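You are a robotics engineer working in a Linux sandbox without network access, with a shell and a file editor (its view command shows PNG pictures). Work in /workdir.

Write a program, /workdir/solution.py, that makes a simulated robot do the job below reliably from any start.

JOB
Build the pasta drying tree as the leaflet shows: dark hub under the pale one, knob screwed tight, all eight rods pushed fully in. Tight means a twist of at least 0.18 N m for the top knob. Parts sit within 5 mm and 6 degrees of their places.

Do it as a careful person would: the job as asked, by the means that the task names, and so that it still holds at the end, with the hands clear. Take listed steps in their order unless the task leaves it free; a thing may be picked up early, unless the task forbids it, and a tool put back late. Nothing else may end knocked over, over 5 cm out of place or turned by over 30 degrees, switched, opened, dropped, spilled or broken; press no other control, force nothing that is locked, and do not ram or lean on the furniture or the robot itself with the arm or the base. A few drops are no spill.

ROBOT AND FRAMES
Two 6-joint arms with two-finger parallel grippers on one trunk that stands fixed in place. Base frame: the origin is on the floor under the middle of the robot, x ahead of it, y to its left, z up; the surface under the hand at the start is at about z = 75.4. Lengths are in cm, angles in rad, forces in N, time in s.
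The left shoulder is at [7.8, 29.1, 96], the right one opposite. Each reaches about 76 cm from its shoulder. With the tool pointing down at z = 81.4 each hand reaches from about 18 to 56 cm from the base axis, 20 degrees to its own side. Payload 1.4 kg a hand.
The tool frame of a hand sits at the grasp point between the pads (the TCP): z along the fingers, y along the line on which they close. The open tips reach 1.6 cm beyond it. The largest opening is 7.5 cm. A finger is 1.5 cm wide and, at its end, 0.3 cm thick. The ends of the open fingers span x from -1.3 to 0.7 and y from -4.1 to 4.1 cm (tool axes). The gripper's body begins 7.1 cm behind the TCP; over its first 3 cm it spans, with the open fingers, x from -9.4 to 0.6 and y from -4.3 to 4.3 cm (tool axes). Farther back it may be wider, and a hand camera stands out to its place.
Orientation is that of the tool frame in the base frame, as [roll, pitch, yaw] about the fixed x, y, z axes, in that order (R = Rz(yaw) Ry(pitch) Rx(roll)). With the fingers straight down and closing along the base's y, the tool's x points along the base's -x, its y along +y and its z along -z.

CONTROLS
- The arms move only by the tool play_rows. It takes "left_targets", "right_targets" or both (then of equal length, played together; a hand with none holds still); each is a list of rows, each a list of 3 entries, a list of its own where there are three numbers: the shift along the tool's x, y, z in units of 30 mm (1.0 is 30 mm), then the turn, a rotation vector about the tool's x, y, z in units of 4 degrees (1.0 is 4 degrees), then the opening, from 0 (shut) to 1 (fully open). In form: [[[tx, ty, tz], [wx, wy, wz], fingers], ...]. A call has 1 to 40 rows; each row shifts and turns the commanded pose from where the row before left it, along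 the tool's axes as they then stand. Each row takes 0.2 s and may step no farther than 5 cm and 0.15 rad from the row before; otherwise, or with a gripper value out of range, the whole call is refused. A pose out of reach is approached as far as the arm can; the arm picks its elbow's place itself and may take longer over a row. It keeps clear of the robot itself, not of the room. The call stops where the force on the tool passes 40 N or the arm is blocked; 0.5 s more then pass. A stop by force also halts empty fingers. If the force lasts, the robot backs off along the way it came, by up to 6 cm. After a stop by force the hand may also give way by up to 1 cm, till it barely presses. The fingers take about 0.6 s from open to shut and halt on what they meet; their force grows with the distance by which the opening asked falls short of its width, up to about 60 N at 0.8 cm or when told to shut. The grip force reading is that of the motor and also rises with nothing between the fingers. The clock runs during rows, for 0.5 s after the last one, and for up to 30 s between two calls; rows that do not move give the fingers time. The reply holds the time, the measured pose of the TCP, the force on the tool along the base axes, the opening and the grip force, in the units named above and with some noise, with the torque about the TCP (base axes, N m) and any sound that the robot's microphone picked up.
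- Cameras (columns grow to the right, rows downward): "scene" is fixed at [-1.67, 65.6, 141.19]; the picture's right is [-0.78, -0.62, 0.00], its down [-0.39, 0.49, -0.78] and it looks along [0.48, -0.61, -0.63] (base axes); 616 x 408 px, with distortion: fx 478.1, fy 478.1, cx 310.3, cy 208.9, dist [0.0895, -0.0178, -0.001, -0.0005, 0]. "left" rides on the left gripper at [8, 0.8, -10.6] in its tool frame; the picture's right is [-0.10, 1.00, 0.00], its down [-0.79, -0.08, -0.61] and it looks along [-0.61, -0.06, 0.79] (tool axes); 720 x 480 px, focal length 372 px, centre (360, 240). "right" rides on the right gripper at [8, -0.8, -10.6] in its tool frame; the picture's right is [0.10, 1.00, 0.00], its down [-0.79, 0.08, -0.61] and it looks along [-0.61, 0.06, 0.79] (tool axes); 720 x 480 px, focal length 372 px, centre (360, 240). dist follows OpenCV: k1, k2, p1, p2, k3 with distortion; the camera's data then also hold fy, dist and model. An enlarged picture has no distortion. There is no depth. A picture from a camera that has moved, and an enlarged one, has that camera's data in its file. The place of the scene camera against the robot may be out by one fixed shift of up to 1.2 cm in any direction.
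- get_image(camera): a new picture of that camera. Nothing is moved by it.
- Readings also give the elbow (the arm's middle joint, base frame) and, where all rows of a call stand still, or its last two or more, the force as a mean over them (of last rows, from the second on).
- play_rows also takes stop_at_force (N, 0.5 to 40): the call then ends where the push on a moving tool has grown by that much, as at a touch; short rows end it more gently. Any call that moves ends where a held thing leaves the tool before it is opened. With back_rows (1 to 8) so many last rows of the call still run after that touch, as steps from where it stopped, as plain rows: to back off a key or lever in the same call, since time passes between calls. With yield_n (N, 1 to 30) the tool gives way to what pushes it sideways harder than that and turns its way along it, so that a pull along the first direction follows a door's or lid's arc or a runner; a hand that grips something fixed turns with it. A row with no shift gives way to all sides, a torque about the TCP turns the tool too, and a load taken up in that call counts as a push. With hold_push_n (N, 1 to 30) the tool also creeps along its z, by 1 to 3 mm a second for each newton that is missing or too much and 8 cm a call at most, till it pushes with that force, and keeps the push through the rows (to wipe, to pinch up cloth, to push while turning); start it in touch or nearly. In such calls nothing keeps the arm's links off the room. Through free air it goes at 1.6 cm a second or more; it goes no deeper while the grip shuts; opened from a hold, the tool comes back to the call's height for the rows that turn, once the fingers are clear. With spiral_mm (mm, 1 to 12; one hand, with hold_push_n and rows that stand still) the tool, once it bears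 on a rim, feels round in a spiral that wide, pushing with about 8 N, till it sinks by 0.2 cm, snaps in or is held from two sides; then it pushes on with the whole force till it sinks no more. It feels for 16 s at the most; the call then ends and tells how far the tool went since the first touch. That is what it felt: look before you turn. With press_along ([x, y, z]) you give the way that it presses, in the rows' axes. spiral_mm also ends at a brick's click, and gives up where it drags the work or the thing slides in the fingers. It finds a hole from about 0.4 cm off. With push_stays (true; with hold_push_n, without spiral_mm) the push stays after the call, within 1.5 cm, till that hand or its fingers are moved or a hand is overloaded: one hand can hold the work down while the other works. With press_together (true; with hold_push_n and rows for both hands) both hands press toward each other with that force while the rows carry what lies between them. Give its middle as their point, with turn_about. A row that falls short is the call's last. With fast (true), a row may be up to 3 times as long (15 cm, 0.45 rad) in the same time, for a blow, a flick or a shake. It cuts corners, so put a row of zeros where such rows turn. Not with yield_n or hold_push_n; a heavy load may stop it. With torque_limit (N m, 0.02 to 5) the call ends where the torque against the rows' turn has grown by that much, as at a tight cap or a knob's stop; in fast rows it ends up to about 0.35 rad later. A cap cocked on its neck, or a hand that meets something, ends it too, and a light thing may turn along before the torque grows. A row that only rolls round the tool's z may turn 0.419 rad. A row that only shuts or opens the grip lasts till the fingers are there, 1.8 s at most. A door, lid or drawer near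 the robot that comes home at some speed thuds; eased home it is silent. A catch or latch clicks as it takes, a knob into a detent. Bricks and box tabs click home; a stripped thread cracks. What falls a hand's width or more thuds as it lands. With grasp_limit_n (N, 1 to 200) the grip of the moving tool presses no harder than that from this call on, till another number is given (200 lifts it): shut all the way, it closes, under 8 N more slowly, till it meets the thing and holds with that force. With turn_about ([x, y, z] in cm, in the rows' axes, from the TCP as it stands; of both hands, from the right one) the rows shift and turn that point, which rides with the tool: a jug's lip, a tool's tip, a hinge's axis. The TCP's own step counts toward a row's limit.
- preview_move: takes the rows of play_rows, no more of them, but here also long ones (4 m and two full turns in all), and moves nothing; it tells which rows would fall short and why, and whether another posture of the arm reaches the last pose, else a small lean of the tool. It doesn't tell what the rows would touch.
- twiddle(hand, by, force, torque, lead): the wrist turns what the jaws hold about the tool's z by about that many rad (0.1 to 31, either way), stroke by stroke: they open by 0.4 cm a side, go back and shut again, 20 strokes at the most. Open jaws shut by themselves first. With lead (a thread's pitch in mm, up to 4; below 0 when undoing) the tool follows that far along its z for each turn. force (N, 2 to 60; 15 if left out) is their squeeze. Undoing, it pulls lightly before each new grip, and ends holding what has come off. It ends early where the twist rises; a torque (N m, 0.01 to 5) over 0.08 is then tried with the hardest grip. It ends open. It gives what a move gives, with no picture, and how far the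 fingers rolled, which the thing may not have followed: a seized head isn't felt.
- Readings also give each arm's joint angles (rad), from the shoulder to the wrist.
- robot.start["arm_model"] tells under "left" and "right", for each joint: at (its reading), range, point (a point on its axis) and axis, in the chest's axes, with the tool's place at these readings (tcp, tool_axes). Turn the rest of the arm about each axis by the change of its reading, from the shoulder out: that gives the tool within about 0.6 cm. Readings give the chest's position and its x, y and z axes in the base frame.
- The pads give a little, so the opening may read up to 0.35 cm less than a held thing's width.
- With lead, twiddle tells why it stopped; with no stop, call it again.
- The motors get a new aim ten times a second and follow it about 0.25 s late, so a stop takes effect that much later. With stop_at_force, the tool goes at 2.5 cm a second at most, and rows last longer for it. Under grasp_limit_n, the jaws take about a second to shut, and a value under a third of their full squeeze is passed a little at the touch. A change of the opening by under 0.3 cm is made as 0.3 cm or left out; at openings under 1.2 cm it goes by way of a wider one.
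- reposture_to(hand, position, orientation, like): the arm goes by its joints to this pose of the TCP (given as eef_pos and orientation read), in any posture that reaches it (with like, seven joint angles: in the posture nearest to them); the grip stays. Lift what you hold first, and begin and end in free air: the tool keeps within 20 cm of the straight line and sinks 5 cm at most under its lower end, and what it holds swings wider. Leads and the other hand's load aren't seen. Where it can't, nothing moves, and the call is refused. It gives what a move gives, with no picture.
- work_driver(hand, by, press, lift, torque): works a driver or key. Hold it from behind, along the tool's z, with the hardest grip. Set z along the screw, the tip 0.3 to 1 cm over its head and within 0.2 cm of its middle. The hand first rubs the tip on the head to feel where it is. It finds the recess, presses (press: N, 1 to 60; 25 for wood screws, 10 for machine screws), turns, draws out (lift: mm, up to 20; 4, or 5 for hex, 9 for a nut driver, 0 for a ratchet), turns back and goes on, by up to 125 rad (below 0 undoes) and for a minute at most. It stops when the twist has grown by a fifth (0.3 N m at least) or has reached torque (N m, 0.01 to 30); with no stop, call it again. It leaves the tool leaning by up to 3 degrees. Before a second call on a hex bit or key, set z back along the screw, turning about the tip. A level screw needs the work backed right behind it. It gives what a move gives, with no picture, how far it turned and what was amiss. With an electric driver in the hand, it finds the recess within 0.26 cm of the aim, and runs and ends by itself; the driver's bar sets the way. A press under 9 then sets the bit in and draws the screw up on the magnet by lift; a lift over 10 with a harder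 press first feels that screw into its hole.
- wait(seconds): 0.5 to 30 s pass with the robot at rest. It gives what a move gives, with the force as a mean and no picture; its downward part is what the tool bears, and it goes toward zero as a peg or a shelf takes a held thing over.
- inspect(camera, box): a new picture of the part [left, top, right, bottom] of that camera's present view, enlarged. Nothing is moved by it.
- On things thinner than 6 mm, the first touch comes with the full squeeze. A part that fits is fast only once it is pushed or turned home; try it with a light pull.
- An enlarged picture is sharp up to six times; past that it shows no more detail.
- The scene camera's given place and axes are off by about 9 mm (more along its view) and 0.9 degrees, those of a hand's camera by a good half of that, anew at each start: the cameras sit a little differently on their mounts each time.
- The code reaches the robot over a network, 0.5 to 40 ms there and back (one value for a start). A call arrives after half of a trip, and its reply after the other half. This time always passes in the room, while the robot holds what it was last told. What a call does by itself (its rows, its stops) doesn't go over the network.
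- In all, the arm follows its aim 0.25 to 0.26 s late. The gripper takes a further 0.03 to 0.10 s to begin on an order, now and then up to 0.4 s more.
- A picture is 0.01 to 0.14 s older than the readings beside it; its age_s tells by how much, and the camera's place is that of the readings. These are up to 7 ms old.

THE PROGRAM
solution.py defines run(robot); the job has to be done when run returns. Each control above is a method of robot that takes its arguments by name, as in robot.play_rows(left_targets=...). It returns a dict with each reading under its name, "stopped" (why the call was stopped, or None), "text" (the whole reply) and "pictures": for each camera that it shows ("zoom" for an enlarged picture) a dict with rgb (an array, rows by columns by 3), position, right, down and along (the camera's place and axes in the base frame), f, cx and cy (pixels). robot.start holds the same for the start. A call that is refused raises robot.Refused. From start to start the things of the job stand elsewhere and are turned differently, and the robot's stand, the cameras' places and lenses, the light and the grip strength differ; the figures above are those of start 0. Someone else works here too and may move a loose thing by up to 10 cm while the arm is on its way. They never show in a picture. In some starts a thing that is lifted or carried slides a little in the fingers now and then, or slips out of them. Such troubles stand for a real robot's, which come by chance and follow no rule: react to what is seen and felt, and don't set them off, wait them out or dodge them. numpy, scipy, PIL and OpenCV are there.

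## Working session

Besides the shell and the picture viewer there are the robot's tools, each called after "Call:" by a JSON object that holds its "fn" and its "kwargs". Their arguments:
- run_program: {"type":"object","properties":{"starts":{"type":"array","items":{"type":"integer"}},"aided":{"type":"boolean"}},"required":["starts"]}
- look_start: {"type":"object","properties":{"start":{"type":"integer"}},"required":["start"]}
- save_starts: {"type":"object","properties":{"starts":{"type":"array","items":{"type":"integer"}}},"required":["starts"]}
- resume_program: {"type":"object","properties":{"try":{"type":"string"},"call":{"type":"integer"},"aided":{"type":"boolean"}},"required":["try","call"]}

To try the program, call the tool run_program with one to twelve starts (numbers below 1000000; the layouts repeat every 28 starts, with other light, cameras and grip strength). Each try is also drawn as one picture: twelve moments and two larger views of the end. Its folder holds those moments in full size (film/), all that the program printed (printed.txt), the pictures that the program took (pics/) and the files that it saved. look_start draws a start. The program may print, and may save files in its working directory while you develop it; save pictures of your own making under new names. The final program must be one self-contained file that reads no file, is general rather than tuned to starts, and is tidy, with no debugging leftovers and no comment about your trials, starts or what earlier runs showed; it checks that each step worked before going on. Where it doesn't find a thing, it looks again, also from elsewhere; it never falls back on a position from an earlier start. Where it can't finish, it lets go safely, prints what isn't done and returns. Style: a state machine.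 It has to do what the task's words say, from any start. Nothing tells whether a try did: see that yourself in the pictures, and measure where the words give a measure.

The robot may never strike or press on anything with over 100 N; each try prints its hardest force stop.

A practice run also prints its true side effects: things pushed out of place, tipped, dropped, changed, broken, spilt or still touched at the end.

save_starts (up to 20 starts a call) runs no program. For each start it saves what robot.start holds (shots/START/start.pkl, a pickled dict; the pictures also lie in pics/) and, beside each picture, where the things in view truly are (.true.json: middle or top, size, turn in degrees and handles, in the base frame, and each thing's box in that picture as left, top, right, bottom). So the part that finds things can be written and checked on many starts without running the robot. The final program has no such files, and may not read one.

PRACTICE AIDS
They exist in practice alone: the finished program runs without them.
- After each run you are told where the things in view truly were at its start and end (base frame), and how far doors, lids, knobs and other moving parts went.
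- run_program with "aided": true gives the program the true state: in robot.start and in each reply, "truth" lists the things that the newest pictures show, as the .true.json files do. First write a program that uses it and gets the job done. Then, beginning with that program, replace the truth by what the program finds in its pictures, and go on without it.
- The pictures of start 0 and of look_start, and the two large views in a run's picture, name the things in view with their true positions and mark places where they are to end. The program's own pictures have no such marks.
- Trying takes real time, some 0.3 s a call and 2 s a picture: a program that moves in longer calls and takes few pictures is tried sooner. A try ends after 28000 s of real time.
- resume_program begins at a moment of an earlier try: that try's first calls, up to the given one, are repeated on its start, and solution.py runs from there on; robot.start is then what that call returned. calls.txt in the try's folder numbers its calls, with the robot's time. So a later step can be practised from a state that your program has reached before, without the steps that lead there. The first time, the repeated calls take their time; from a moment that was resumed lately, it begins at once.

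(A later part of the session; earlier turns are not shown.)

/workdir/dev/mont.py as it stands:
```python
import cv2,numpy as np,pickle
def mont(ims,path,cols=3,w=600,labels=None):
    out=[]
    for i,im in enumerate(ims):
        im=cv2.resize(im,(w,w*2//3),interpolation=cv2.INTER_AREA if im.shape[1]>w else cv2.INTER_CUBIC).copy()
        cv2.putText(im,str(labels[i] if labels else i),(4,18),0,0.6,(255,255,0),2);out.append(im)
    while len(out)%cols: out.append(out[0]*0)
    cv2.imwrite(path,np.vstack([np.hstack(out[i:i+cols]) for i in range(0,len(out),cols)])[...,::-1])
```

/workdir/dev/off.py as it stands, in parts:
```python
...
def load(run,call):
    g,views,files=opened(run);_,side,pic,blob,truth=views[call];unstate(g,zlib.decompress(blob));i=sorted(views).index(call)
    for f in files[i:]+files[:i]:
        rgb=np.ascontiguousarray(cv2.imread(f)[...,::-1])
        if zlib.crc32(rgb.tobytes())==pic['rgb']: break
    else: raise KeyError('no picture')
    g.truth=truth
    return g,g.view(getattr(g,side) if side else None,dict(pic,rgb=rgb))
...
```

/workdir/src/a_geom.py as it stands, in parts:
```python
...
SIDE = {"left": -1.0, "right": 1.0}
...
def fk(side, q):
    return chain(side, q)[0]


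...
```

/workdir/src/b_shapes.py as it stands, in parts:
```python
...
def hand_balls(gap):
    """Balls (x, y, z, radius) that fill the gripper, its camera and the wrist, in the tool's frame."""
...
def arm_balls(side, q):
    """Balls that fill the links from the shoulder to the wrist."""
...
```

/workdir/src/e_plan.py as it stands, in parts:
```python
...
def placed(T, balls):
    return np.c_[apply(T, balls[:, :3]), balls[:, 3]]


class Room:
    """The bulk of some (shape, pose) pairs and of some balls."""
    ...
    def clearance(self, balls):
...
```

```bash
cd /workdir; cat src/i_fit.py; for f in harness xlib xk xr x3 x5 x6 x7 off dry t11 t16; do echo "### $f"; cat dev/$f.py; done; cat dev/p.sh
```

```text
# ---------------------------------------------------------------- fitting one part to another


def patch(T, half, heights):
    """Points round the z axis of T."""
    return apply(T, np.vstack([level(square(half), z) for z in heights]))


class Fitter(Handler):
    """Lines a held part up with its seat and pushes it home."""

    def tool_for(self, part, height):
        """The tool's pose that has the held part so far out of its seat."""
        return part.host.T @ part.seat @ shift(z=height) @ inv(part.local)

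    def mouth(self, part):
        return part.host.T @ part.seat @ shift(*part.kind.tip) @ shift(z=part.depth)

    def sway(self):
        """Allows for the play of the post in its socket and for a nudge of the base."""
        self.base.loosen((0.1, 0.1, 0), (0, 0, 0.5))
        if self.post.fitted:
            self.post.loosen(0.01, (0.5, 0.5, 0.7))

    def path_of(self, arm, part):
        seated = self.tool_for(part, 0.0)
        return arm.postures([seated, self.tool_for(part, part.depth / 2), seated @ shift(z=-STANDOFF)])

    def align(self, arm, part, helper):
        """Brings the part's tip just before the mouth of its seat, as both hands' cameras show the two."""
        self.sway()
        self.check_grip(arm, part.host)
        self.look(helper, part.host, part, around=patch(self.mouth(part), 3, (-7, 7)))
        for _ in range(4):
            goal = self.tool_for(part, part.depth + 0.6)
            arm.settle(goal, apply(part.local, part.kind.tip))
            self.look(arm, part, part.host, around=[])
            seen = self.look(helper, part, part.host, around=patch(self.mouth(part), 2.5, (-4, 4)))
            miss = offset(goal, self.tool_for(part, part.depth + 0.6))
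            print('   miss', dg(miss), part.doubt())
            if len(seen) == 2 and part.doubt() < 0.25 and norm(miss[:3]) < 0.25:
                return
        raise Trouble(f"the {part.name} could not be lined up")

    def push_home(self, arm, part, newtons, step=0.9):
        """Feeds the part along its seat's axis, with more force where it sticks. Returns how far out it stays."""
        force, axis = 0.0, (part.host.T @ part.seat)[:3, 2]
        for _ in range(40):
            height = part.error[2]
            q, = arm.postures([self.tool_for(part, max(height - step, -0.3))])
            arm.play(arm.shaken(arm.command(q) + arm.strain(q, -force * axis, part.tip), WIGGLE))
            if height - part.error[2] > 0.3:
                force = max(0.0, force - 1.5)
            elif force >= newtons:
                break
            else:
                force += 1.5
        return part.error[2]
### harness
# ---- development harness (never part of the final program)
import zlib, pickle, time, os, sys, glob, traceback
np.set_printoptions(precision=2,suppress=True,linewidth=220)
def dg(d): return np.r_[d[:3],d[3:]/DEG]
LOG=[];CALLS=[0];T0=time.time()
def overlay(view,things):
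    im=view.rgb.copy()
    for _,uv,n in view.outline([(t.shape,t.T) for t in things],things):
        if not len(uv): continue
        w,wt=view.peaks(uv,n,3); ok=(wt*(abs(w)<1.5)).max(1)>0.4
        for (u,v),o in zip(uv,ok): cv2.circle(im,(int(u*16),int(v*16)),20,(0,255,0) if o else (255,0,0),-1,cv2.LINE_AA,4)
    return im
class Tap:
    def __init__(s,robot): s.robot=robot;s.start=robot.start;s.Refused=robot.Refused;s.truth={t['name']:t for t in robot.start.get('truth') or []}
    def __getattr__(s,name):
        f=getattr(s.robot,name)
        def g(**k):
            CALLS[0]+=1
            r=f(**k);s.last=r
            if r.get('truth'): s.all=r['truth'];s.truth.update({t['name']:t for t in r['truth']})
            return r
        return g
def extra(r): return ' | '.join(l for l in r['text'].split('\n') if l and not l.startswith(('left_','right_','chest','clock','left joints','right joints')))
_call=Rig.call
def call(self,control,**k):
    st=_call(self,control,**k);r=self.reply
    for a in self.arms:
        if a.side+'_targets' in k or k.get('hand')==a.side or control=='wait':
            n=len(k.get(a.side+'_targets',[]))
            print(f"  #{CALLS[0]} t{r['clock']:.1f} {a.side[0].upper()} {control[:4]} n{n} p{a.T[:3,3]} lag{(a.aimed-a.q)/DEG} F{a.reading('ft_force')} M{a.reading('torque')} g{a.gap} {float(a.reading('gripper_force')):.0f}",{x:y for x,y in k.items() if not x.endswith('targets') and control!='reposture_to'} or '',r['stopped'] or '',extra(r))
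    LOG.append(dict(call=CALLS[0],control=control,args=k,reply={x:y for x,y in r.items() if x!='pictures'},q=[a.q for a in self.arms],aimed=[a.aimed for a in self.arms],T=[a.T for a in self.arms]))
    return st
Rig.call=call
_examine=Scout.examine
def examine(self,view,*targets):
    before={t:inv(view.T)@t.T for t in targets};Tb=inv(self.board.T)@view.frame.T;x0=self.belief.x.copy()
    out=_examine(self,view,*targets)
    f=Fit(self.belief,view,self.things);x=self.belief.x.copy();f.refine((1,));self.belief.x=x
    name=getattr(view.frame,'side','scene')
    print(f"  #{CALLS[0]} look {name} f{view.f:.0f} hand{dg(offset(Tb,inv(self.board.T)@view.frame.T))}",' '.join(f"{t.name}:{f.found[t]:.0f}/{f.sought[t]}" for t in f.sought),'|',' '.join(f"{t.name}{'' if t in out else '(NO)'}{dg(offset(before[t],inv(view.T)@t.T))}" for t in targets))
    cv2.imwrite(f'v{CALLS[0]:04d}_{name}.jpg',overlay(view,self.things)[...,::-1],[1,80])
    LOG.append(dict(call=CALLS[0],control='look',side=name,q=[a.q for a in self.arms],T=inv(self.board.T)@view.frame.T,things={t.name:inv(self.board.T)@t.T for t in self.things},sought={t.name:n for t,n in f.sought.items()}))
    return out
Scout.examine=examine
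def frames_of(g): return [g.tripod,g.board,g.base,g.post,*g.hubs,g.knob,*g.rods]+g.arms
def state(g):
    frames=frames_of(g);ids={id(f):i for i,f in enumerate(frames)}
    def enc(v):
        if id(v) in ids: return ('@',ids[id(v)])
        if isinstance(v,(list,tuple,set)): return type(v)(enc(x) for x in v)
        if isinstance(v,dict): return {enc(k):enc(x) for k,x in v.items()}
        return v
    skip=('belief','shape','rig','robot','rests','reply','surroundings','arms','hubs','rods','parts','kind')
    return pickle.dumps(dict(x=g.belief.x,cov=g.belief.cov,calls=CALLS[0],clock=g.reply['clock'],reply={k:v for k,v in g.reply.items() if k not in('pictures','truth')},
        state=[{k:enc(v) for k,v in vars(f).items() if k not in skip and not callable(v)} for f in frames+[g]]))
def unstate(g,blob):
    d=pickle.loads(blob);frames=frames_of(g);g.belief.x,g.belief.cov=d['x'],d['cov'];CALLS[0]=d['calls'];g.reply=d['reply']
    def dec(v):
        if isinstance(v,tuple) and len(v)==2 and isinstance(v[0],str) and v[0]=='@': return frames[v[1]]
        if isinstance(v,(list,tuple,set)): return type(v)(dec(x) for x in v)
        if isinstance(v,dict): return {dec(k):dec(x) for k,x in v.items()}
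        return v
    for f,st in zip(frames+[g],d['state']): vars(f).update({k:dec(v) for k,v in st.items()})
    return d
def start_of(g): return {k:v for k,v in g.robot.start.items() if k!='truth'}
_view=Rig.view
def view(self,arm,picture=None,around=()):
    v=_view(self,arm,picture,around)
    if picture is None and isinstance(self.robot,Tap):
        if not os.path.exists('start.pkl'): pickle.dump(start_of(self),open('start.pkl','wb'))
        pic=dict(next(iter(self.robot.last['pictures'].values())));pic['rgb']=zlib.crc32(np.ascontiguousarray(pic['rgb']).tobytes())
        with open('views.pkl','ab') as f: pickle.dump((CALLS[0],arm and arm.side,pic,zlib.compress(state(self),1),self.robot.last.get('truth')),f)
    return v
Rig.view=view
def snapshot(g,tag):
    """Remembers the state as of the latest call (which must be one that returns readings)."""
    g.call('wait',seconds=0.5)
    if not os.path.exists('start.pkl'): pickle.dump(start_of(g),open('start.pkl','wb'))
    open(f'snap_{tag}.pkl','wb').write(state(g));print(f'SNAP {tag} call {CALLS[0]} clock {g.reply["clock"]}')
def restore(cls,robot,run,tag):
    now=robot.start;robot.start=pickle.load(open(f'/workdir/runs/{run}/start.pkl','rb'));g=cls(robot);d=unstate(g,open(f'/workdir/runs/{run}/snap_{tag}.pkl','rb').read())
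    print('restored; clock',d['clock'],now['clock']);g.call('wait',seconds=0.5);return g
def run(robot):
    try: experiment(Tap(robot))
    except Exception: traceback.print_exc(file=sys.stdout)
    finally:
        pickle.dump(LOG,open('log.pkl','wb'));print('.'*2400);print('wall %.0f cpu %.0f calls %d'%(time.time()-T0,time.process_time(),CALLS[0]))
### xlib
def begin(robot,cls):
    g=cls(robot)
    for a in g.arms: a.relax()
    for a in g.arms: a.go(a.rest)
    V=[g.view(a) for a in g.arms];print('board',g.find_board([g.view(None)]+V),g.board.T[:3,3])
    for p in [g.base]+g.hubs+[g.knob]:
        any(g.spot(v,p,bar=.5) for v in (V if p is not g.knob else V[::-1]));print(p.name,p.known and p.local[:3,3])
    g.post.assign(g.base,shift(z=1.2),3.5);g.hubs[0].assign(g.post,shift(z=22.9),7.0);g.hubs[1].assign(g.post,pose(rz(45*DEG),(0,0,25.7)),4.2);g.knob.assign(g.post,shift(z=28.7),1.4)
    return g
def fetch(g,p):
    for i in range(6):
        if not p.known: g.seek(p)
        src=g.source(p);t=time.process_time();c,hold=link(g.holds(p),src,g.target(p));stop=None
        if hold is None: c,(hold,stop)=g.detour(p,g.holds(p),src)
        a,grip=hold;print('plan',p.name,c,a.side,stop and stop.T[:3,3],time.process_time()-t)
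        if not g.take(a,p,src.best(a,grip)[1]@grip): g.seek(p);continue
        g.check_grip(a)
        c,spin=g.target(p).best(a,inv(p.local))
        if spin is None: g.lay_down(a,g.detour(p,[(0,a,inv(p.local))])[1][1]);continue
        p.rename_axes(inv(spin));return a
def deliver(g,p,dip):
    for i in range(3):
        try: a=fetch(g,p);present(g,a,p,dip);return a
        except Trouble as e:
            print('TROUBLE',e)
            for a in g.arms:
                if a.held and a.gap<.5: p.hand_over(g.board,1,1);a.held=None;a.open_to(7.5);g.seek(p)
                elif a.held: raise
def present(g,a,p,dip):
    g.bring(a,g.tool_for(p,p.depth+HOVER));o=g.other(a)
    o.go(g.vantage(o,patch(g.mouth(p),1.5,(-1,2)),18,dip,busy=g.path_of(a,p),across=unit(g.mouth(p)[:3,3]-(a.T@a.mount)[:3,3])));g.align(a,p,o);print('aligned',dg(p.error),p.doubt())
def seat(g,p,dip):
    a=deliver(g,p,dip);h=g.push_home(a,p,4.5);print('pushed',dg(p.error));assert h<.3
    g.release(a,p.host,.05,1);p.put(p.host,p.seat,(.02,.02,.2),.7);p.fitted=True;g.sway();g.look(a,p,around=[]);g.look(g.other(a),p,around=patch(p.T,3,(-3,4)));print('seat',dg(p.error))
### xk
def tr(g,*names): print('   TRUTH',[(t['name'][:4],t['centre'],t['yaw'],t['tilt']) for t in g.robot.all if any(n in t['name'] for n in names)])
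def arc(g,a,tilt,h=0.3):
    axis=g.post.T@g.knob.seat@shift(z=h);room=g.room(a,but=[g.knob]);ahead=math.atan2(*apply(inv(axis),a.foot[:3,3])[1::-1])/DEG+180
    runs=[]
    for ok,grp in itertools.groupby([ahead+d for d in range(130,-131,-5)],lambda az:ease(a,room,[axis@pose(rz(az*DEG))@pinch(tilt,0,.6)],5.1)<1.2):
        if ok: runs.append(list(grp))
    return max(runs,key=len,default=[])
def wrench(a,point,sign=0):
    _,points,axes=chain(a.side,a.true_angles(a.q));J=np.c_[cross(axes,point-apply(a.end_errors()[0],points)),axes]
    return np.linalg.solve(J,STIFFNESS*(a.aimed-a.q-sign*FRICTION))
### xr
def hole(k): return pose(rz(k*90*DEG))@pose(ry(90*DEG),(HUB_HALF-HOLE_DEPTH+ROD_HALF,0,0))
def assign(g,rod,hub,deg):
    k=max(range(4),key=lambda k:(hub.T@hole(k))[:3,2]@rz(deg*DEG)[:,0]);rod.assign(hub,hole(k),HOLE_DEPTH)
def truth_rod(g,rod):
    T=g.robot.all;hub=[t for t in T if rod.host.name in t['name']];r=[t for t in T if 'rod' in t['name'] and t['centre'][2]>90]
    return ' '.join(f"{t['name'][:4]}{t['centre']}y{t['yaw']}t{t['tilt']}" for t in r+hub+[t for t in T if 'base' in t['name']])
def take_rod(g,a,rod,grip):
    src=g.source(rod);c,spin=src.best(a,grip);print('src',c);assert g.take(a,rod,spin@grip);g.check_grip(a)
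    c,spin=g.target(rod).best(a,inv(rod.local));print('tgt',c);rod.rename_axes(inv(spin))
### x3
def experiment(robot):
    g=begin(robot,Fitter);L,R=g.arms
    print(g.confirm(g.base),g.base.local)
    seat(g,g.post,35);snapshot(g,'post')
    for h in g.hubs: seat(g,h,0);snapshot(g,h.name[0])
    k=g.knob;print(k.known and g.confirm(k),k.known and k.local)
    a=deliver(g,k,0);snapshot(g,'abovek')
    print(g.push_home(a,k,3,.5));snapshot(g,'onk')
### x5
SN={226.8:('016_start18','onk'),255.0:('016_start0','onk')}
def resume(robot,cls):
    k=min(SN,key=lambda c:abs(c-robot.start['clock']));return restore(cls,robot,*SN[k])
def tr(g,*names): print('   TRUTH',[(t['name'][:4],t['centre'],t['yaw'],t['tilt']) for t in g.robot.all if any(n in t['name'] for n in names)])
def arc(g,a,tilt,h=0.3):
    axis=g.post.T@g.knob.seat@shift(z=h);room=g.room(a,but=[g.knob]);ahead=math.atan2(*apply(inv(axis),a.foot[:3,3])[1::-1])/DEG+180
    runs=[]
    for ok,grp in itertools.groupby([ahead+d for d in range(130,-131,-5)],lambda az:ease(a,room,[axis@pose(rz(az*DEG))@pinch(tilt,0,.6)],5.1)<1.2):
        if ok: runs.append(list(grp))
    return max(runs,key=len,default=[])
def experiment(robot):
    g=resume(robot,Fitter);k=g.knob;a=[a for a in g.arms if a.held][0];o=g.other(a)
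    a.play([a.command(a.q)]);o.go(o.rest)
    a.held=None;k.hand_over(g.post,.05,1);a.open_to(5.1);g.look(a,k,around=[]);tr(g,'knob');print(dg(k.error))
    for arm in g.arms: print(arm.side,[(t,len(arc(g,arm,t))*5-5) for t in range(40,100,6)])
    tilt=max(range(46,92,6),key=lambda t:len(arc(g,a,t)));az=arc(g,a,tilt);print(tilt,az)
    pose_at=lambda z:g.post.T@k.seat@shift(z=k.error[2])@pose(rz(z*DEG))@pinch(tilt,0,.6)
    m=len(az)//2;a.slide(a.T@shift(z=-3));a.go(a.postures([pose_at(az[m])@shift(z=-3)])[0]);g.look(a,k,around=[]);a.slide(pose_at(az[m]))
    az=az[1:-1];m-=1;a.play(a.led(a.postures([pose_at(z) for z in az[m::-1]])))
    for i in range(16):
        a.settle(pose_at(az[0]),within=.3);a.shut(8)
        Q=a.postures([pose_at(z) for z in az[1:]]);P=k.T[:3,3]
        C=[c+a.strain(q,-1.5*UP,P) for c,q in zip(a.led(Q),Q)]
        a.play(C+[C[-1]]*2);print('   az lag',dg(offset(a.T,pose_at(az[-1]))))
        a.play([a.command(a.q)]);a.open_to(5.1);k.loosen((0,0,.2),0);g.look(a,k,around=[]);tr(g,'knob','base','post');print('  stroke',i,dg(k.error))
        a.play(a.led(a.postures([pose_at(z) for z in az[-2::-1]])))
        if i%4==3: snapshot(g,f's{i}')
        if [t for t in robot.all if 'knob' in t['name']][0]['centre'][2]<106.56: break
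    snapshot(g,'down')
### x6
def experiment(robot):
    g=restore(Fitter,robot,'018_start18','down');k=g.knob;a=g.right
    print([t for t in robot.all if 'knob' in t['name']] if hasattr(robot,'all') and isinstance(robot.__dict__.get('all'),list) else None)
    tilt=70;az=arc(g,a,tilt)[1:-1]
    k.put(g.post,k.seat,.03,.5*k.kind.turns)
    pose_at=lambda z:g.post.T@k.seat@pose(rz(z*DEG))@pinch(tilt,0.2,.6)
    for i,N in enumerate((8,8,8,8,14,22,35,60)):
        a.settle(pose_at(az[0]),within=.3);a.shut(N)
        for j in range(1,len(az)-2,3):
            q0=a.q.copy();Q=a.postures([pose_at(z) for z in az[j:j+3]]);C=a.led(Q)
            a.play(C+[C[-1]]);print('    N',N,'az',round(az[j+2]),'W',wrench(a,k.T[:3,3],np.sign(Q[-1]-Q[-2])),'lag',dg(offset(a.T,pose_at(az[j+2]))));tr(g,'knob','base','post')
        a.play([a.command(a.q)]);a.open_to(5.1);g.base.loosen((.1,.1,0),(0,0,3));g.look(a,g.hubs[1],around=[]);tr(g,'knob','base','post');print('  stroke',i,dg(k.error))
        print([t for t in robot.all if 'knob' in t['name']])
        a.play(a.led(a.postures([pose_at(z) for z in az[j+1::-1]])))
        snapshot(g,f's{i}')
### x7
def experiment(robot):
    g=restore(Fitter,robot,'019_start18','s5');k=g.knob;L,R=g.arms;k.fitted=True
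    R.slide(g.post.T@k.seat@pose(rz(90*DEG))@pinch(70,0.2,3.6));R.go(R.rest)
    rod=g.rods[0];assign(g,rod,g.hubs[0],90)
    grip=pinch(114,-3.5,.4);take_rod(g,L,rod,grip);print('held',dg(offset(np.eye(4),rod.local)),L.T[:3,2])
    present(g,L,rod,60);print(truth_rod(g,rod));snapshot(g,'aligned')
    axis=(rod.host.T@rod.seat)[:3,2]
    for i,F in enumerate((0,0,0,0,1,2,3,4)):
        q,=L.postures([g.tool_for(rod,max(rod.error[2]-.5,-1))]);L.play(L.shaken(L.command(q)+L.strain(q,-F*axis,rod.tip),WIGGLE));print('  F',F,dg(rod.error),truth_rod(g,rod))
    q,=L.postures([g.tool_for(rod,rod.error[2])]);L.play(L.shaken(L.command(q),WIGGLE));print('  F0',dg(rod.error),truth_rod(g,rod))
    g.look(R,rod,rod.host,around=patch(g.mouth(rod),2.5,(-4,4)));print(dg(rod.error));snapshot(g,'light')
    hold=g.post.T@k.seat@pose(rz(75*DEG))@pinch(70,0.2,.6);R.open_to(5.1);g.bring(R,hold@shift(z=-3));g.sway();g.look(R,g.hubs[1],around=[])
    hold=g.post.T@k.seat@pose(rz(75*DEG))@pinch(70,0.2,.6);R.settle(hold,within=.2);R.shut();g.sway();g.look(R,g.hubs[1],around=[]);g.look(L,rod,rod.host,around=[]);print(truth_rod(g,rod));snapshot(g,'held')
    qh=R.q.copy();F0=0
    for F in (2,4,6,8,10,12,14,16,18,20,23,26):
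        q,=L.postures([g.tool_for(rod,rod.error[2]-.2)]);fs=np.linspace(F0,F,4)[1:].tolist()+[F]*2;F0=F
        g.play({L:[L.command(q)+L.strain(q,-f*axis,rod.tip) for f in fs],R:[R.command(qh)+R.strain(qh,.85*f*axis,k.T[:3,3]) for f in fs]})
        print('  F',F,dg(rod.error),dg(offset(R.at(qh),R.T)),truth_rod(g,rod))
        if norm(offset(R.at(qh),R.T)[:3])>2: break
    fs=np.linspace(F,0,20)
    g.play({L:[L.command(q)+L.strain(q,-f*axis,rod.tip) for f in fs],R:[R.command(qh)+R.strain(qh,.85*f*axis,k.T[:3,3]) for f in fs]});print('  F0',dg(rod.error),truth_rod(g,rod))
    R.open_to(5.1);g.release(L,rod.host,.1,1);g.look(L,rod,rod.host,around=[]);print(dg(rod.error),truth_rod(g,rod));snapshot(g,'done')
### off
"""Offline access to the state and picture at each view of a run: g,view=load(run,call)."""
from lib import *
exec(open('/workdir/dev/harness.py').read().split('def run(robot)')[0].replace('Scout.examine=examine','').replace('Rig.call=call',''))
class Still:
    class Refused(Exception): pass
@functools.lru_cache(None)
def opened(run):
    d=glob.glob(f'/workdir/runs/{run}*')[0];views={}
    with open(d+'/views.pkl','rb') as f:
        while True:
            try: v=pickle.load(f);views[v[0]]=v
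            except EOFError: break
    r=Still();r.start=pickle.load(open(d+'/start.pkl','rb'));cls=[c for c in globals().values() if isinstance(c,type) and issubclass(c,Rig)]
    g=max(cls,key=lambda c:len(c.__mro__))(r)
    files=[f for f in sorted(glob.glob(d+'/pics/*.png'),key=lambda f:int(os.path.basename(f).split('_')[0])) if not os.path.basename(f).startswith('000_')]
    return g,views,files
def load(run,call):
    g,views,files=opened(run);_,side,pic,blob,truth=views[call];unstate(g,zlib.decompress(blob));i=sorted(views).index(call)
    for f in files[i:]+files[:i]:
        rgb=np.ascontiguousarray(cv2.imread(f)[...,::-1])
        if zlib.crc32(rgb.tobytes())==pic['rgb']: break
    else: raise KeyError('no picture')
    g.truth=truth
    return g,g.view(getattr(g,side) if side else None,dict(pic,rgb=rgb))
def show(ims,cols=2,w=720,labels=None): mont(ims,'/tmp/a.jpg',cols=cols,w=w,labels=labels or [str(i) for i in range(len(ims))])
def snap(run,tag):
    g,_,_=opened(run);unstate(g,open(glob.glob(f'/workdir/runs/{run}*')[0]+f'/snap_{tag}.pkl','rb').read());return g
### dry
"""Dry run of solution.py with an ideal arm and no new pictures."""
import sys,pickle,json,glob,os
os.makedirs('/tmp/dry',exist_ok=True);os.chdir('/tmp/dry')
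ns={};exec(compile(open('/workdir/solution.py').read(),'solution.py','exec'),ns);globals().update({k:ns[k] for k in 'np fk ik nudge DEG Rotation pose'.split()})
n=sys.argv[1]
class R:
    class Refused(Exception): pass
    def __init__(s):
        s.start=pickle.load(open(f'/workdir/shots/{n}/start.pkl','rb'));s.start['truth']=[t for f in glob.glob(f'/workdir/shots/{n}/pics/*.true.json') for t in json.load(open(f))['things']]
        s.r=dict(s.start,text='');s.T={k:fk(k,np.delete(s.r[k+'_joint angles'],2)) for k in ('left','right')}
    def out(s):
        for k,T in s.T.items(): s.r[k+'_eef_pos']=T[:3,3];s.r[k+'_orientation']=Rotation.from_matrix(T[:3,:3]).as_euler('xyz');s.r[k+'_joint angles']=np.insert(ik(k,T),2,0)
        return dict(s.r)
    def play_rows(s,**k):
        for side in s.T:
            rows=k.get(side+'_targets',[]);assert len(rows)<=40
            for t,w,g in rows:
                d=np.r_[np.array(t)*3,np.array(w)*4*DEG];assert np.linalg.norm(d[:3])<=5 and np.linalg.norm(d[3:])<=.15,d
                s.T[side]=nudge(s.T[side],d);s.r[side+"_finger_gap"]=g*7.5 or s.r[side+"_finger_gap"]-2.0
            s.r['clock']+=len(rows)*.2+.25
        return s.out()
    def reposture_to(s,hand,position,orientation,like=None): s.T[hand]=pose(Rotation.from_euler('xyz',orientation).as_matrix(),position);return s.out()
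    def wait(s,**k): return s.out()
    def get_image(s,camera): return s.start
    def inspect(s,camera,box): return dict(pictures=dict(zoom=s.start['pictures'][camera]))
ns['Scout'].examine=lambda s,v,*t:list(t)
ns['run'](R())
### t11
from off import *
def world(bx,by,yaw=0):
    g=snap('019_start18','s5');g.belief.x[:]=0
    for a in g.arms: a.q=a.rest.copy();a.aimed=a.q.copy();a.gap=7.5
    g.board.put(None,shift(bx-1,by,76.6),.01,.01);g.base.put(g.board,pose(rz(yaw*DEG),(1,0,0)),.01,.01)
    for p in [g.post,*g.hubs,g.knob]: p.put(p.host,p.seat,.01,.01)
    for r,n in zip(g.rods,NOTCHES): r.put(g.board,n,.01,.01)
    return g
def hole(k): return pose(rz(k*90*DEG))@pose(ry(90*DEG),(HUB_HALF-HOLE_DEPTH+ROD_HALF,0,0))
def desc(grip): return f"t{round(math.degrees(math.atan2(grip[0,2],-grip[2,2])))}z{apply(grip,(0,0,0))[2]:.0f}"
if __name__=='__main__':
  for bx,by in eval(sys.argv[1]):
    g=world(bx,by);print('LAYOUT',bx,by)
    for h in g.hubs:
        for k in range(4):
            d=(h.T@hole(k))[:3,2];line=f" {h.name[:4]} {round(math.degrees(math.atan2(d[1],d[0]))):5d}"
            for a,rod in ((g.left,g.rods[0]),(g.right,g.rods[4])):
                rod.assign(h,hole(k),HOLE_DEPTH);src,tg=g.source(rod),g.target(rod);opts=[]
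                for c,grip in rod.kind.grips:
                    if abs(apply(grip,(0,0,.4))[0])>.01: continue
                    if tg.least(a,grip)==np.inf or src.best(a,grip)[0]==np.inf: continue
                    for _,(spin,_) in tg.spins(a,grip):
                        tool=tg.T@spin@grip;q=a.posture(tool);w=a.strain(q,-d,apply(tg.T,(0,0,-8)))
                        opts.append((np.abs(w).max()/DEG,leeway(q+20*w),tool,spin@grip,q))
                opts.sort(key=lambda o:o[0]);good=[]
                for o in opts:
                    if o[1]>0 and ease(a,tg.room,[o[2],moved(o[2],tg.lift),o[2]@shift(z=-STANDOFF)],2.9)<1.5: good.append(o);break
                line+=f" | {a.side[0]} n{len(opts):4d} "+(f"wind {good[0][0]:.2f} {desc(good[0][3]):8s} z{good[0][2][:3,2]} lee{leeway(good[0][4]):.2f}" if good else ' '*46)
            print(line)
### t16
from off import *
ims=[]
for run,call in (('022_start18',364),('022_start18',367),('019_start18',271),('022_start18',382)):
    g,v=load(run,call);g.examine(v,g.hubs[1]);g.knob.put(g.post,g.knob.seat,0,0)
    uv=v.pixels(apply(inv(v.T),g.knob.T[:3,3]));r=2.6*v.f/norm(g.knob.T[:3,3]-v.T[:3,3]);k=600/(2*r)
    M=np.array([[k,0,300-k*uv[0]],[0,k,300-k*uv[1]]]);im=cv2.warpAffine(v.rgb,M,(600,600),flags=cv2.INTER_CUBIC);im=(255*(im/255.)**.6).astype(np.uint8)
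    for _,p,n in v.outline([(g.knob.shape,g.knob.T)],g.things,3):
        for x in p@M[:,:2].T+M[:,2]: cv2.circle(im,tuple(x.round().astype(int).tolist()),2,(0,255,0),-1)
    ims.append(im)
show(ims,2,600)
#!/bin/bash
# p.sh RUN from-call to-call [width]
f=$(ls -d /workdir/runs/$1* | head -1)/printed.txt
awk -v a=${2:-0} -v b=${3:-99999} '/^  #[0-9]+/{n=substr($1,2)+0} n>=a&&n<=b' $f | grep -v '^\.\.\.\.' | sed 's/ board:[0-9/]*//; s/ play n/ n/; s/\[ */[/g; s/ *\]/]/g; s/  */ /g' | if [ -z "$RODS" ]; then sed 's/ rod [0-9]:[0-9/]*//g'; else cat; fi | cut -c1-${4:-200}
```

```bash
cd /workdir; python3 - <<'E'
import pickle,numpy as np,glob
np.set_printoptions(precision=2,suppress=True,linewidth=200)
for run in ('018_start18','018_start0','019_start18'):
    try: L=pickle.load(open(glob.glob(f'runs/{run}*')[0]+'/log.pkl','rb'))
    except Exception as e: print(run,e);continue
    out=[]
    for e in L:
        if e['control']=='play_rows':
            for s in ('left','right'):
                r=e['args'].get(s+'_targets')
                if r and len(r)>2 and r[0][2]==0: out.append(e['reply'][s+'_torque'][2])
                if r and 'grasp_limit_n' in e['args']: out.append(f"|{e['args']['grasp_limit_n']}N g{e['reply'][s+'_finger_gap']}")
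    print(run,*out)
E
dev/p.sh 022_start18 360 410 230 | cut -c1-230 | grep -v TRUTH | head -70
```

```text
018_start18 |8N g3.15 0.03 |8N g3.15 0.03 |8N g3.15 0.02 |8N g3.15 0.04 |8N g3.15 0.06 |8N g3.15 0.04 |8N g3.15 0.06 |8N g3.15 0.05 |8N g3.15 0.09 |8N g3.12 0.01 |8N g3.12 0.0 |8N g3.12 0.02 |8N g3.15 0.06 |8N g3.12 0.04 |8N g3.12 0.03 |8N g3.12 0.06
018_start0 list index out of range
019_start18 |8N g3.12 0.1 0.07 0.06 0.07 0.06 0.1 0.06 0.07 |8N g3.12 0.08 0.07 0.09 0.07 0.06 0.08 0.05 0.11 |8N g3.1 0.12 0.08 0.11 0.09 0.12 0.14 0.11 0.04 |8N g3.12 0.15 0.11 0.11 0.19 0.1 0.2 0.18 0.1 |14N g3.1 0.22 0.17 0.22 0.27 0.21 0.19 0.18 0.13 |22N g3.12 0.18 0.2 0.26 0.23 0.2 0.25 0.29 0.07 |35N g3.08 0.28 0.29 0.36 0.29 0.42 0.41 0.41 0.46 |60N g3.08 0.32 0.72 0.6 0.76 0.62 0.46 0.64 0.56
 #360 look left f372 hand[-0.02 0.04 0.04 -0.1 -0. -0.09] base:82/88 post:15/16 | rod 1[-0.05 -0.05 -0.1 -0.12 0.1 -0.]
tgt 0.19315633629909557
held [-3.04 0.02 1.64 -123.93 51.55 -80.3] [0.41 0. -0.91]
 #361 t744.0 L n16 p[42.04 21.2 100.84] lag[0.5 -0.52 -0.63 0.86 0.12 -0.18] F[3.6 -1.9 1.1] M[0. 0.07 0.06] g0.85 60 
 #362 t747.5 R n14 p[36.53 1.59 111.97] lag[-0.12 -0.15 0.63 -0.45 -0.42 -0.1] F[-1.1 -0.1 0.5] M[-0.05 -0.04 -0.04] g5.12 0 
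 #363 look left f372 hand[-0.03 -0.06 0.05 0.08 -0.09 -0.04] base:117/134 post:36/50 dark hub:4/5 | rod 1[0.06 -0.07 -0.11 0.01 0.15 0.] dark hub(NO)[0.16 -0.04 0.06 0.25 -0.02 1.05]
 #364 look right f869 hand[0.01 -0.04 -0.21 0.03 0.06 0.01] base:29/29 post:61/61 dark hub:109/125 pale hub:152/179 knob:33/60 | dark hub[0. 0.2 -0.17 -0.17 -0.33 -1.22] rod 1[0.14 -0.11 0.12 0.06 -0.03 -0.08]
 #365 t759.6 L n16 p[42.03 18.87 100.93] lag[0.33 -0.14 -0.25 0.26 0.43 0.2] F[2.1 -0.4 0.5] M[0.05 0. -0.01] g0.85 60 
 #366 look left f372 hand[-0.03 -0.01 0.02 0.07 -0.04 0.14] base:120/142 post:43/55 dark hub:6/8 | rod 1[-0. 0.01 0. 0.02 0.02 0.] dark hub(NO)[0.04 0.03 0.03 -0.07 -0. 0.19]
 #367 look right f1117 hand[-0.1 -0.1 0.02 0.02 0.01 0.13] base:7/7 post:52/52 dark hub:152/168 pale hub:207/231 knob:18/27 | rod 1[-0.01 0.1 0.07 -0.09 0.03 -0.06] dark hub[-0.09 0.09 0.04 -0.01 -0.11 0.06]
 miss [-0.01 0.02 -0.02 -0.03 0.05 0.03] 0.08337656499125949
aligned [0.15 -0.04 2.65 0.26 0.03 0.06] 0.08337656499125949
dryi[43.1, 14.4, 100.6]y-90.0t45 dark[43.0, 3.0, 100.7]y-90.0t0 marb[43.0, 3.0, 78.9]y-90.0t0
 #368 t764.5 L wait n0 p[42.04 18.83 100.91] lag[0.33 -0.15 -0.26 0.26 0.43 0.2] F[0.7 -0.6 0.4] M[0.01 0.01 0.01] g0.85 60 {'seconds': 0.5} 
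 #368 t764.5 R wait n0 p[36.47 1.48 112.12] lag[-0.31 -0.18 0.73 -0.44 -0.47 -0.12] F[-1.7 -2.4 -1.8] M[-0.02 0. -0.03] g5.12 0 {'seconds': 0.5} 
SNAP aligned call 368 clock 764.5
 #369 t766.3 L n5 p[41.97 18.39 100.99] lag[0.2 -0.11 -0.28 0.16 0.09 0.2] F[-3.8 2.6 -4.5] M[-0.01 -0.14 -0.12] g0.85 60 
 F 0 [0.09 0.01 2.21 -0.09 -0.2 0.03] dryi[43.1, 14.1, 100.7]y-90.0t45 dark[43.0, 3.0, 100.7]y-90.0t0 marb[43.0, 3.0, 78.9]y-90.0t0
 #370 t767.8 L n5 p[41.96 17.9 100.99] lag[0.15 -0.03 -0.42 0.37 0.19 0.09] F[-0.1 -0.6 -0.2] M[-0.01 0.03 -0.01] g0.85 60 
 F 0 [0.07 0.03 1.72 -0.04 -0.01 -0.04] dryi[43.0, 13.5, 100.7]y-90.0t45 dark[43.0, 2.9, 100.7]y-90.0t0 marb[43.0, 3.0, 78.9]y-90.0t0
 #371 t769.3 L n5 p[42.02 17.48 101.12] lag[0.25 -0.04 -0.13 0.11 0.1 0.09] F[-0.8 -0.7 -0.4] M[-0.02 -0.04 0.05] g0.85 60 
 F 0 [-0.05 -0.03 1.3 -0.2 -0.06 -0.09] dryi[43.1, 13.1, 100.8]y-90.0t45 dark[43.1, 2.6, 100.7]y-90.0t1 marb[43.0, 3.0, 78.9]y-90.0t0
 #372 t770.9 L n5 p[42.01 17.24 101.16] lag[0.32 0.15 -0.24 0.09 -0.3 0.18] F[1. 1.2 1.8] M[0.01 0.12 -0.04] g0.85 60 
 F 0 [-0.08 -0.05 1.07 -0.52 -0.33 -0.27] dryi[43.1, 13.0, 100.8]y-90.0t45 dark[43.2, 2.5, 100.7]y-90.0t1 marb[43.0, 3.0, 78.9]y-90.0t0
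 #373 t772.4 L n5 p[42. 17.05 101.18] lag[0.61 0.29 -0.44 -0.2 -1.27 0.1] F[0.6 2.6 1.2] M[-0.01 0.09 -0.09] g0.85 61 
 F 1 [-0.1 -0.04 0.88 -0.63 -0.25 -0.36] dryi[43.2, 12.8, 100.9]y-89.0t45 dark[43.2, 2.4, 100.7]y-90.0t2 marb[43.0, 3.0, 78.9]y-90.0t0
 #374 t773.9 L n5 p[41.96 16.72 101.19] lag[0.65 0.28 -0.45 -0.65 -2.22 0.09] F[0.2 1.9 0.] M[0.06 0.06 -0.07] g0.85 61 
 F 2 [-0.11 0.01 0.54 -0.42 -0.25 -0.35] dryi[43.1, 12.5, 100.9]y-90.0t45 dark[43.2, 2.4, 100.7]y-90.0t2 marb[43.0, 3.0, 78.9]y-90.0t0
 #375 t775.4 L n5 p[42.04 16.22 101.19] lag[1. 0.03 -0.29 -1.07 -2.53 0.24] F[-0.8 3.3 -0.3] M[0.05 -0.06 0.05] g0.85 60 
 F 3 [-0.13 -0.03 0.04 0.07 0.01 -0.22] dryi[43.1, 12.0, 100.8]y-90.0t45 dark[43.1, 2.3, 100.7]y-90.0t2 marb[43.0, 3.0, 78.9]y-90.0t0
 #376 t777.0 L n5 p[42.08 15.73 101.24] lag[1.15 -0.04 -0.19 -1.63 -3.73 0.14] F[-1.4 4.5 -0.5] M[0.03 -0.04 -0.03] g0.85 60 
 F 4 [-0.17 -0.08 -0.45 -0.12 -0.11 -0.26] dryi[43.2, 11.6, 100.9]y-90.0t45 dark[43.2, 2.1, 100.7]y-90.0t2 marb[43.0, 3.0, 79.0]y-90.0t0
 #377 t778.5 L n5 p[42.1 16.1 101.24] lag[0.29 -0.05 0.19 -0.37 -0.96 -0.04] F[1.1 0.6 1.6] M[-0.03 0.04 -0.07] g0.85 60 
 F0 [-0.13 -0.16 -0.06 -1.08 -0.66 -0.2] dryi[43.3, 11.9, 100.9]y-89.0t45 dark[43.4, 2.4, 100.7]y-90.0t2 marb[43.0, 3.0, 78.9]y-90.0t0
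 #378 look right f1113 hand[0.73 0.71 0.27 1.15 -1.02 -0.33] base:8/8 post:54/59 dark hub:161/171 pale hub:198/228 knob:12/13 | rod 1[0.03 -0.21 -0.55 -0.62 -1.26 1.27] dark hub[0.4 -0.59 0.05 1.26 0.89 0.3]
[0.14 -0.03 -0.02 -1.42 -0.63 0.21]
 #379 t782.4 L wait n0 p[42. 16.14 101.01] lag[0.3 -0.05 0.18 -0.38 -0.96 -0.04] F[0.7 0.9 0.5] M[-0.02 0.07 -0.03] g0.85 60 {'seconds': 0.5} 
 #379 t782.4 R wait n0 p[35.88 2.36 112.03] lag[-0.34 -0.18 0.74 -0.41 -0.44 -0.13] F[-0.8 -0.5 -1.1] M[-0.01 -0.02 -0.04] g5.12 0 {'seconds': 0.5} 
SNAP light call 379 clock 782.4
 #380 t783.1 R n1 p[35.88 2.36 112.03] lag[-0.34 -0.18 0.74 -0.41 -0.44 -0.13] F[-1.3 -0.4 -1.8] M[-0.04 -0.02 0.] g5.12 0 
 #381 t787.3 R n18 p[41.82 -0.21 108.06] lag[-0.52 -0.43 0.45 -0.15 -0.66 -0.29] F[1.2 1. 0.7] M[0.02 0. -0.05] g5.12 0 
 #382 look right f372 hand[-0.25 0.09 0.07 -0.13 -0.3 -0.65] dark hub:45/56 pale hub:81/102 knob:26/27 | pale hub[-0.09 -0.67 -0.23 1.4 0.7 -0.06]
 #383 t791.4 R n17 p[42.67 2.95 106.82] lag[-0.22 -0.31 0.05 -0.01 -0.14 0.11] F[-1.8 -0.7 -1.1] M[0.02 -0.02 -0.01] g5.12 0 
 #384 t794.9 R n15 p[42.65 3.04 107.02] lag[-0.42 -0.36 0.17 0.16 -0.38 -0.11] F[0.1 -0.3 0.1] M[-0.01 -0.02 0.03] g5.12 0 
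 #385 t798.5 R n15 p[42.49 2.93 107.13] lag[-0.45 -0.1 -0. 0.19 -0.07 -0.11] F[2.2 0.8 1.8] M[-0.01 0.07 0.07] g5.12 0 
 #386 t799.9 R n1 p[42.56 2.88 107.13] lag[-0.35 -0.15 0.1 0.08 -0.07 0.03] F[-0.5 0.4 -0.6] M[0. -0.01 0.02] g3.08 60 {'grasp_limit_n': 200} 
 #387 look right f372 hand[0.01 -0.06 0.01 0.07 -0.01 -0.08] dark hub:71/77 pale hub:96/117 knob:18/21 | pale hub[-0.09 0.13 0.01 -0.01 0.03 0.55]
 #388 look left f372 hand[0.08 0.17 -0.06 -0.5 0.22 -0.05] base:149/165 post:55/59 dark hub:8/10 | rod 1[0.01 -0. -0. 0.03 -0.02 0.] dark hub[-0.14 -0.1 -0.14 0.12 0.61 -0.43]
dryi[43.3, 11.9, 100.9]y-89.0t45 dark[43.4, 2.5, 100.7]y-90.0t2 marb[43.0, 3.0, 78.9]y-90.0t0
 #389 t801.4 L wait n0 p[42.13 16.2 101.13] lag[0.37 -0.05 0.1 -0.29 -0.87 -0.01] F[-0.1 -0.2 0.7] M[0. 0.06 -0.03] g0.85 61 {'seconds': 0.5} 
 #389 t801.4 R wait n0 p[42.66 2.83 107.11] lag[-0.35 -0.15 0.1 0.08 -0.07 0.03] F[-0.9 -0.3 0.6] M[0.01 0.01 0.01] g3.08 60 {'seconds': 0.5} 
SNAP held call 389 clock 801.4
 #390 t802.9 L n5 p[42.23 16.12 101.21] lag[0.72 -0.03 -0.56 -0.49 -2.09 0.05] F[-2.1 2.2 -1.8] M[0. -0.13 0.04] g0.85 60 
 #390 t802.9 R n5 p[42.61 2.94 107.13] lag[-0.11 -0.17 0.05 -0.54 -0.85 0.12] F[-2.3 -2.1 -0.9] M[0.09 -0.09 -0.05] g3.08 60 
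 F 2 [0.09 -0.03 0.29 -0.4 -0.17 -0.11] [-0.04 0.1 0.09 -0.18 0. -0.14] dryi[43.3, 11.9, 100.9]y-90.0t44 dark[43.4, 2.5, 100.7]y-90.0t2 marb[43.0, 3.0, 78.9]y-90.0t0
 #391 t804.4 L n5 p[42.19 16. 101.26] lag[1.15 0.11 -0.72 -1.41 -3.86 0.] F[0.1 3.9 0.] M[0.14 0.02 0.11] g0.85 60 
 #391 t804.4 R n5 p[42.55 2.96 107.14] lag[0.33 -0.08 -0.1 -1.14 -1.43 0.28] F[-1.2 -1.2 0.1] M[-0.06 -0.03 -0.12] g3.08 60 
 F 4 [0.04 0.01 0.17 -0.27 -0.06 -0.13] [-0.06 0.17 0.1 -0.33 -0.06 -0.18] dryi[43.3, 11.8, 100.9]y-90.0t44 dark[43.3, 2.5, 100.7]y-90.0t2 marb[43.0, 3.0, 78.9]y-90.0t0
 #392 t806.0 L n5 p[42.19 15.72 101.22] lag[1.58 0.05 -0.86 -2.16 -5.42 0.07] F[-1.4 4.6 -2.8] M[0.05 -0.07 0.09] g0.85 60 
 #392 t806.0 R n5 p[42.48 3.06 107.15] lag[0.66 -0.03 -0.21 -1.68 -2.03 0.46] F[0.6 -3.2 -0.6] M[-0.1 0. -0.04] g3.08 60 
 F 6 [0.06 0.04 -0.12 0.09 0.1 -0.11] [-0.1 0.27 0.17 -0.54 -0.15 -0.34] dryi[43.3, 11.6, 100.9]y-90.0t44 dark[43.3, 2.6, 100.7]y-90.0t1 marb[43.0, 3.0, 78.9]y-90.0t0
 #393 t807.5 L n5 p[42.2 15.6 101.24] lag[2.44 0.31 -1.2 -3.09 -7.03 0.41] F[-1.3 9. -0.8] M[-0.01 0.03 -0.04] g0.85 60 
 #393 t807.5 R n5 p[42.46 3.1 107.16] lag[1.05 0.04 -0.29 -2.32 -2.87 0.52] F[-1.4 -7. -0.1] M[-0.04 -0.04 -0.04] g3.08 59 
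 F 8 [0.04 0.04 -0.24 0.17 0.08 -0.22] [-0.11 0.29 0.2 -0.49 -0.13 -0.31] dryi[43.3, 11.6, 100.9]y-90.0t44 dark[43.3, 2.5, 100.7]y-90.0t1 marb[43.0, 3.0, 78.9]y-90.0t0
 #394 t809.0 L n5 p[42.2 15.54 101.29] lag[3.03 0.28 -1.04 -4.51 -8.9 0.55] F[-1.3 10.4 -1.3] M[0.04 -0.08 -0.02] g0.85 60 
 #394 t809.0 R n5 p[42.46 3.11 107.18] lag[1.5 0.1 -0.38 -2.92 -3.59 0.53] F[0.5 -6. 0.7] M[-0.04 0.02 -0.04] g3.08 59 
 F 10 [0.01 0.04 -0.3 0.16 -0.11 -0.07] [-0.13 0.29 0.2 -0.48 -0.16 -0.22] dryi[43.3, 11.6, 100.9]y-90.0t44 dark[43.3, 2.5, 100.7]y-90.0t2 marb[43.0, 3.0, 78.9]y-90.0t0
 #395 t810.5 L n5 p[42.19 15.45 101.33] lag[3.46 0.41 -1.28 -5.28 -10.85 0.44] F[0.2 13. -0.5] M[0.03 0.07 -0.09] g0.85 60 
 #395 t810.5 R n5 p[42.45 3.12 107.18] lag[1.96 0.14 -0.5 -3.47 -4.18 0.64] F[-2.9 -10.8 0.2] M[0.01 -0.08 0.04] g3.08 60 
 F 12 [-0.04 0.05 -0.39 0.13 -0.01 -0.21] [-0.14 0.31 0.22 -0.59 -0.24 -0.24] dryi[43.3, 11.6, 100.9]y-90.0t44 dark[43.3, 2.5, 100.7]y-90.0t2 marb[43.0, 3.0, 78.9]y-90.0t0
```

```bash
cd /workdir; cat dev/x8.py dev/t15.py dev/lib.py; cd dev; python3 - <<'E'
from off import *
L=pickle.load(open(glob.glob('/workdir/runs/022_start18*')[0]+'/log.pkl','rb'))
for e in L:
    if e['control']=='play_rows' and 389<e['call']<404:
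        out=[]
        for first in (0,48):
            B=[np.vstack([placed(fk(s,q),hand_balls(gap)[first:]),arm_balls(s,q)]) for s,q,gap in zip(SIDE,e['aimed'],(.9,3.1))]
            out.append(Room([],B[0]).clearance(B[1]))
        print(e['call'],np.array(out))
E
```

```text
def experiment(robot):
    g=Rig(robot);rng=np.random.default_rng(int(abs(robot.start['pictures']['scene']['position'][0])*1000));out=[]
    for a in g.arms: a.relax()
    for a in g.arms: a.go(a.rest);a.open_to(2)
    t0=time.time();nb=lambda a,q:np.vstack([placed(fk(a.side,q),hand_balls(2.0)),arm_balls(a.side,q)])
    while len(out)<700 and time.time()-t0<200:
        Q=[ik(a.side,pose(aim(SIDE[a.side]*rng.uniform(-20,110),rng.uniform(20,100),rng.normal()*40),rng.uniform((35,-8,98),(52,8,110)))) for a in g.arms]
        if any(q is None or leeway(q)<.1 for q in Q): continue
        c=[Room([],nb(g.left,g.left.aimed+(Q[0]-g.left.aimed)*t)).clearance(nb(g.right,g.right.aimed+(Q[1]-g.right.aimed)*t)) for t in (.7,.8,.9,1)]
        if not -3<c[-1]<4 or min(c[:-1])<c[-1]: continue
        rows={}
        for a,q in zip(g.arms,Q):
            keep=a.aimed;rows[a.side+'_targets']=a.rows([a.aimed+(q-a.aimed)*t for t in (.3,.6,.8,.9,1,1)]);a.aimed=keep
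        try: r=robot.preview_move(**rows)['text']
        except robot.Refused as e: r='REFUSED '+str(e)
        out.append((Q,c[-1],r))
    pickle.dump(out,open('probe.pkl','wb'));print(len(out),time.time()-t0,robot.last.keys())
from lib import *
import pickle,re,collections
np.set_printoptions(precision=2,suppress=True,linewidth=200)
D=pickle.load(open('/workdir/runs/023_start24/probe.pkl','rb'))
c=collections.Counter(re.sub(r'[-0-9.]+','#',d[2])[:200] for d in D)
for k,v in c.most_common(8): print(v,k)
C=np.array([d[1] for d in D]);bad=np.array(['other arm' in d[2] for d in D])
for lo in np.arange(-3,4,.5): m=(C>=lo)&(C<lo+.5);print(lo,m.sum(),bad[m].sum())
nb=lambda s,q:np.vstack([placed(fk(s,q),hand_balls(2.0)),arm_balls(s,q)])
for i in np.argsort(-np.where(bad,C,-9))[:14]:
    A,B=nb('left',D[i][0][0]),nb('right',D[i][0][1]);d=norm(A[:,None,:3]-B[:,:3])-A[:,3:]-B[:,3];j,k=np.unravel_index(d.argmin(),d.shape);H=hand_balls(2.0)
    print(round(C[i],2),H[j] if j<len(H) else j-len(H),H[k] if k<len(H) else k-len(H),D[i][2][:110])
import pickle,json,sys,glob,time,os
os.environ.setdefault('OMP_NUM_THREADS','1');os.environ.setdefault('OPENBLAS_NUM_THREADS','1')
sys.path.insert(0,'/workdir/dev')
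for _f in sorted(glob.glob('/workdir/src/[a-w]_*.py')): exec(compile(open(_f).read(),_f,'exec'),globals())
from mont import mont
np.set_printoptions(precision=2,suppress=True,linewidth=200)
def overlay(fit,scale=1):
    view=fit.view
    im=cv2.resize(view.rgb,None,fx=scale,fy=scale,interpolation=cv2.INTER_CUBIC).copy()
    for _,uv,n in fit.outlines(fit.things):
        if not len(uv): continue
        w,wt=view.peaks(uv,n,3); ok=(wt*(abs(w)<1.5)).max(1)>0.4
        for (u,v),o in zip(uv,ok): cv2.circle(im,(int(((u+.5)*scale-.5)*16),int(((v+.5)*scale-.5)*16)),20,(0,255,0) if o else (255,0,0),-1,cv2.LINE_AA,4)
    return im
def dg(d): return np.r_[d[:3],d[3:]/DEG]
390 [6.46 8.39]
391 [5.39 7.48]
392 [4.06 6.54]
393 [2.67 5.51]
394 [1.44 4.61]
395 [0.43 3.79]
396 [-0.21  3.01]
397 [-0.4   2.27]
398 [-0.61  1.66]
399 [-0.99  1.15]
400 [-1.29  0.64]
401 [-1.56  0.32]
402 [6.26 8.22]
403 [6.26 8.22]
```

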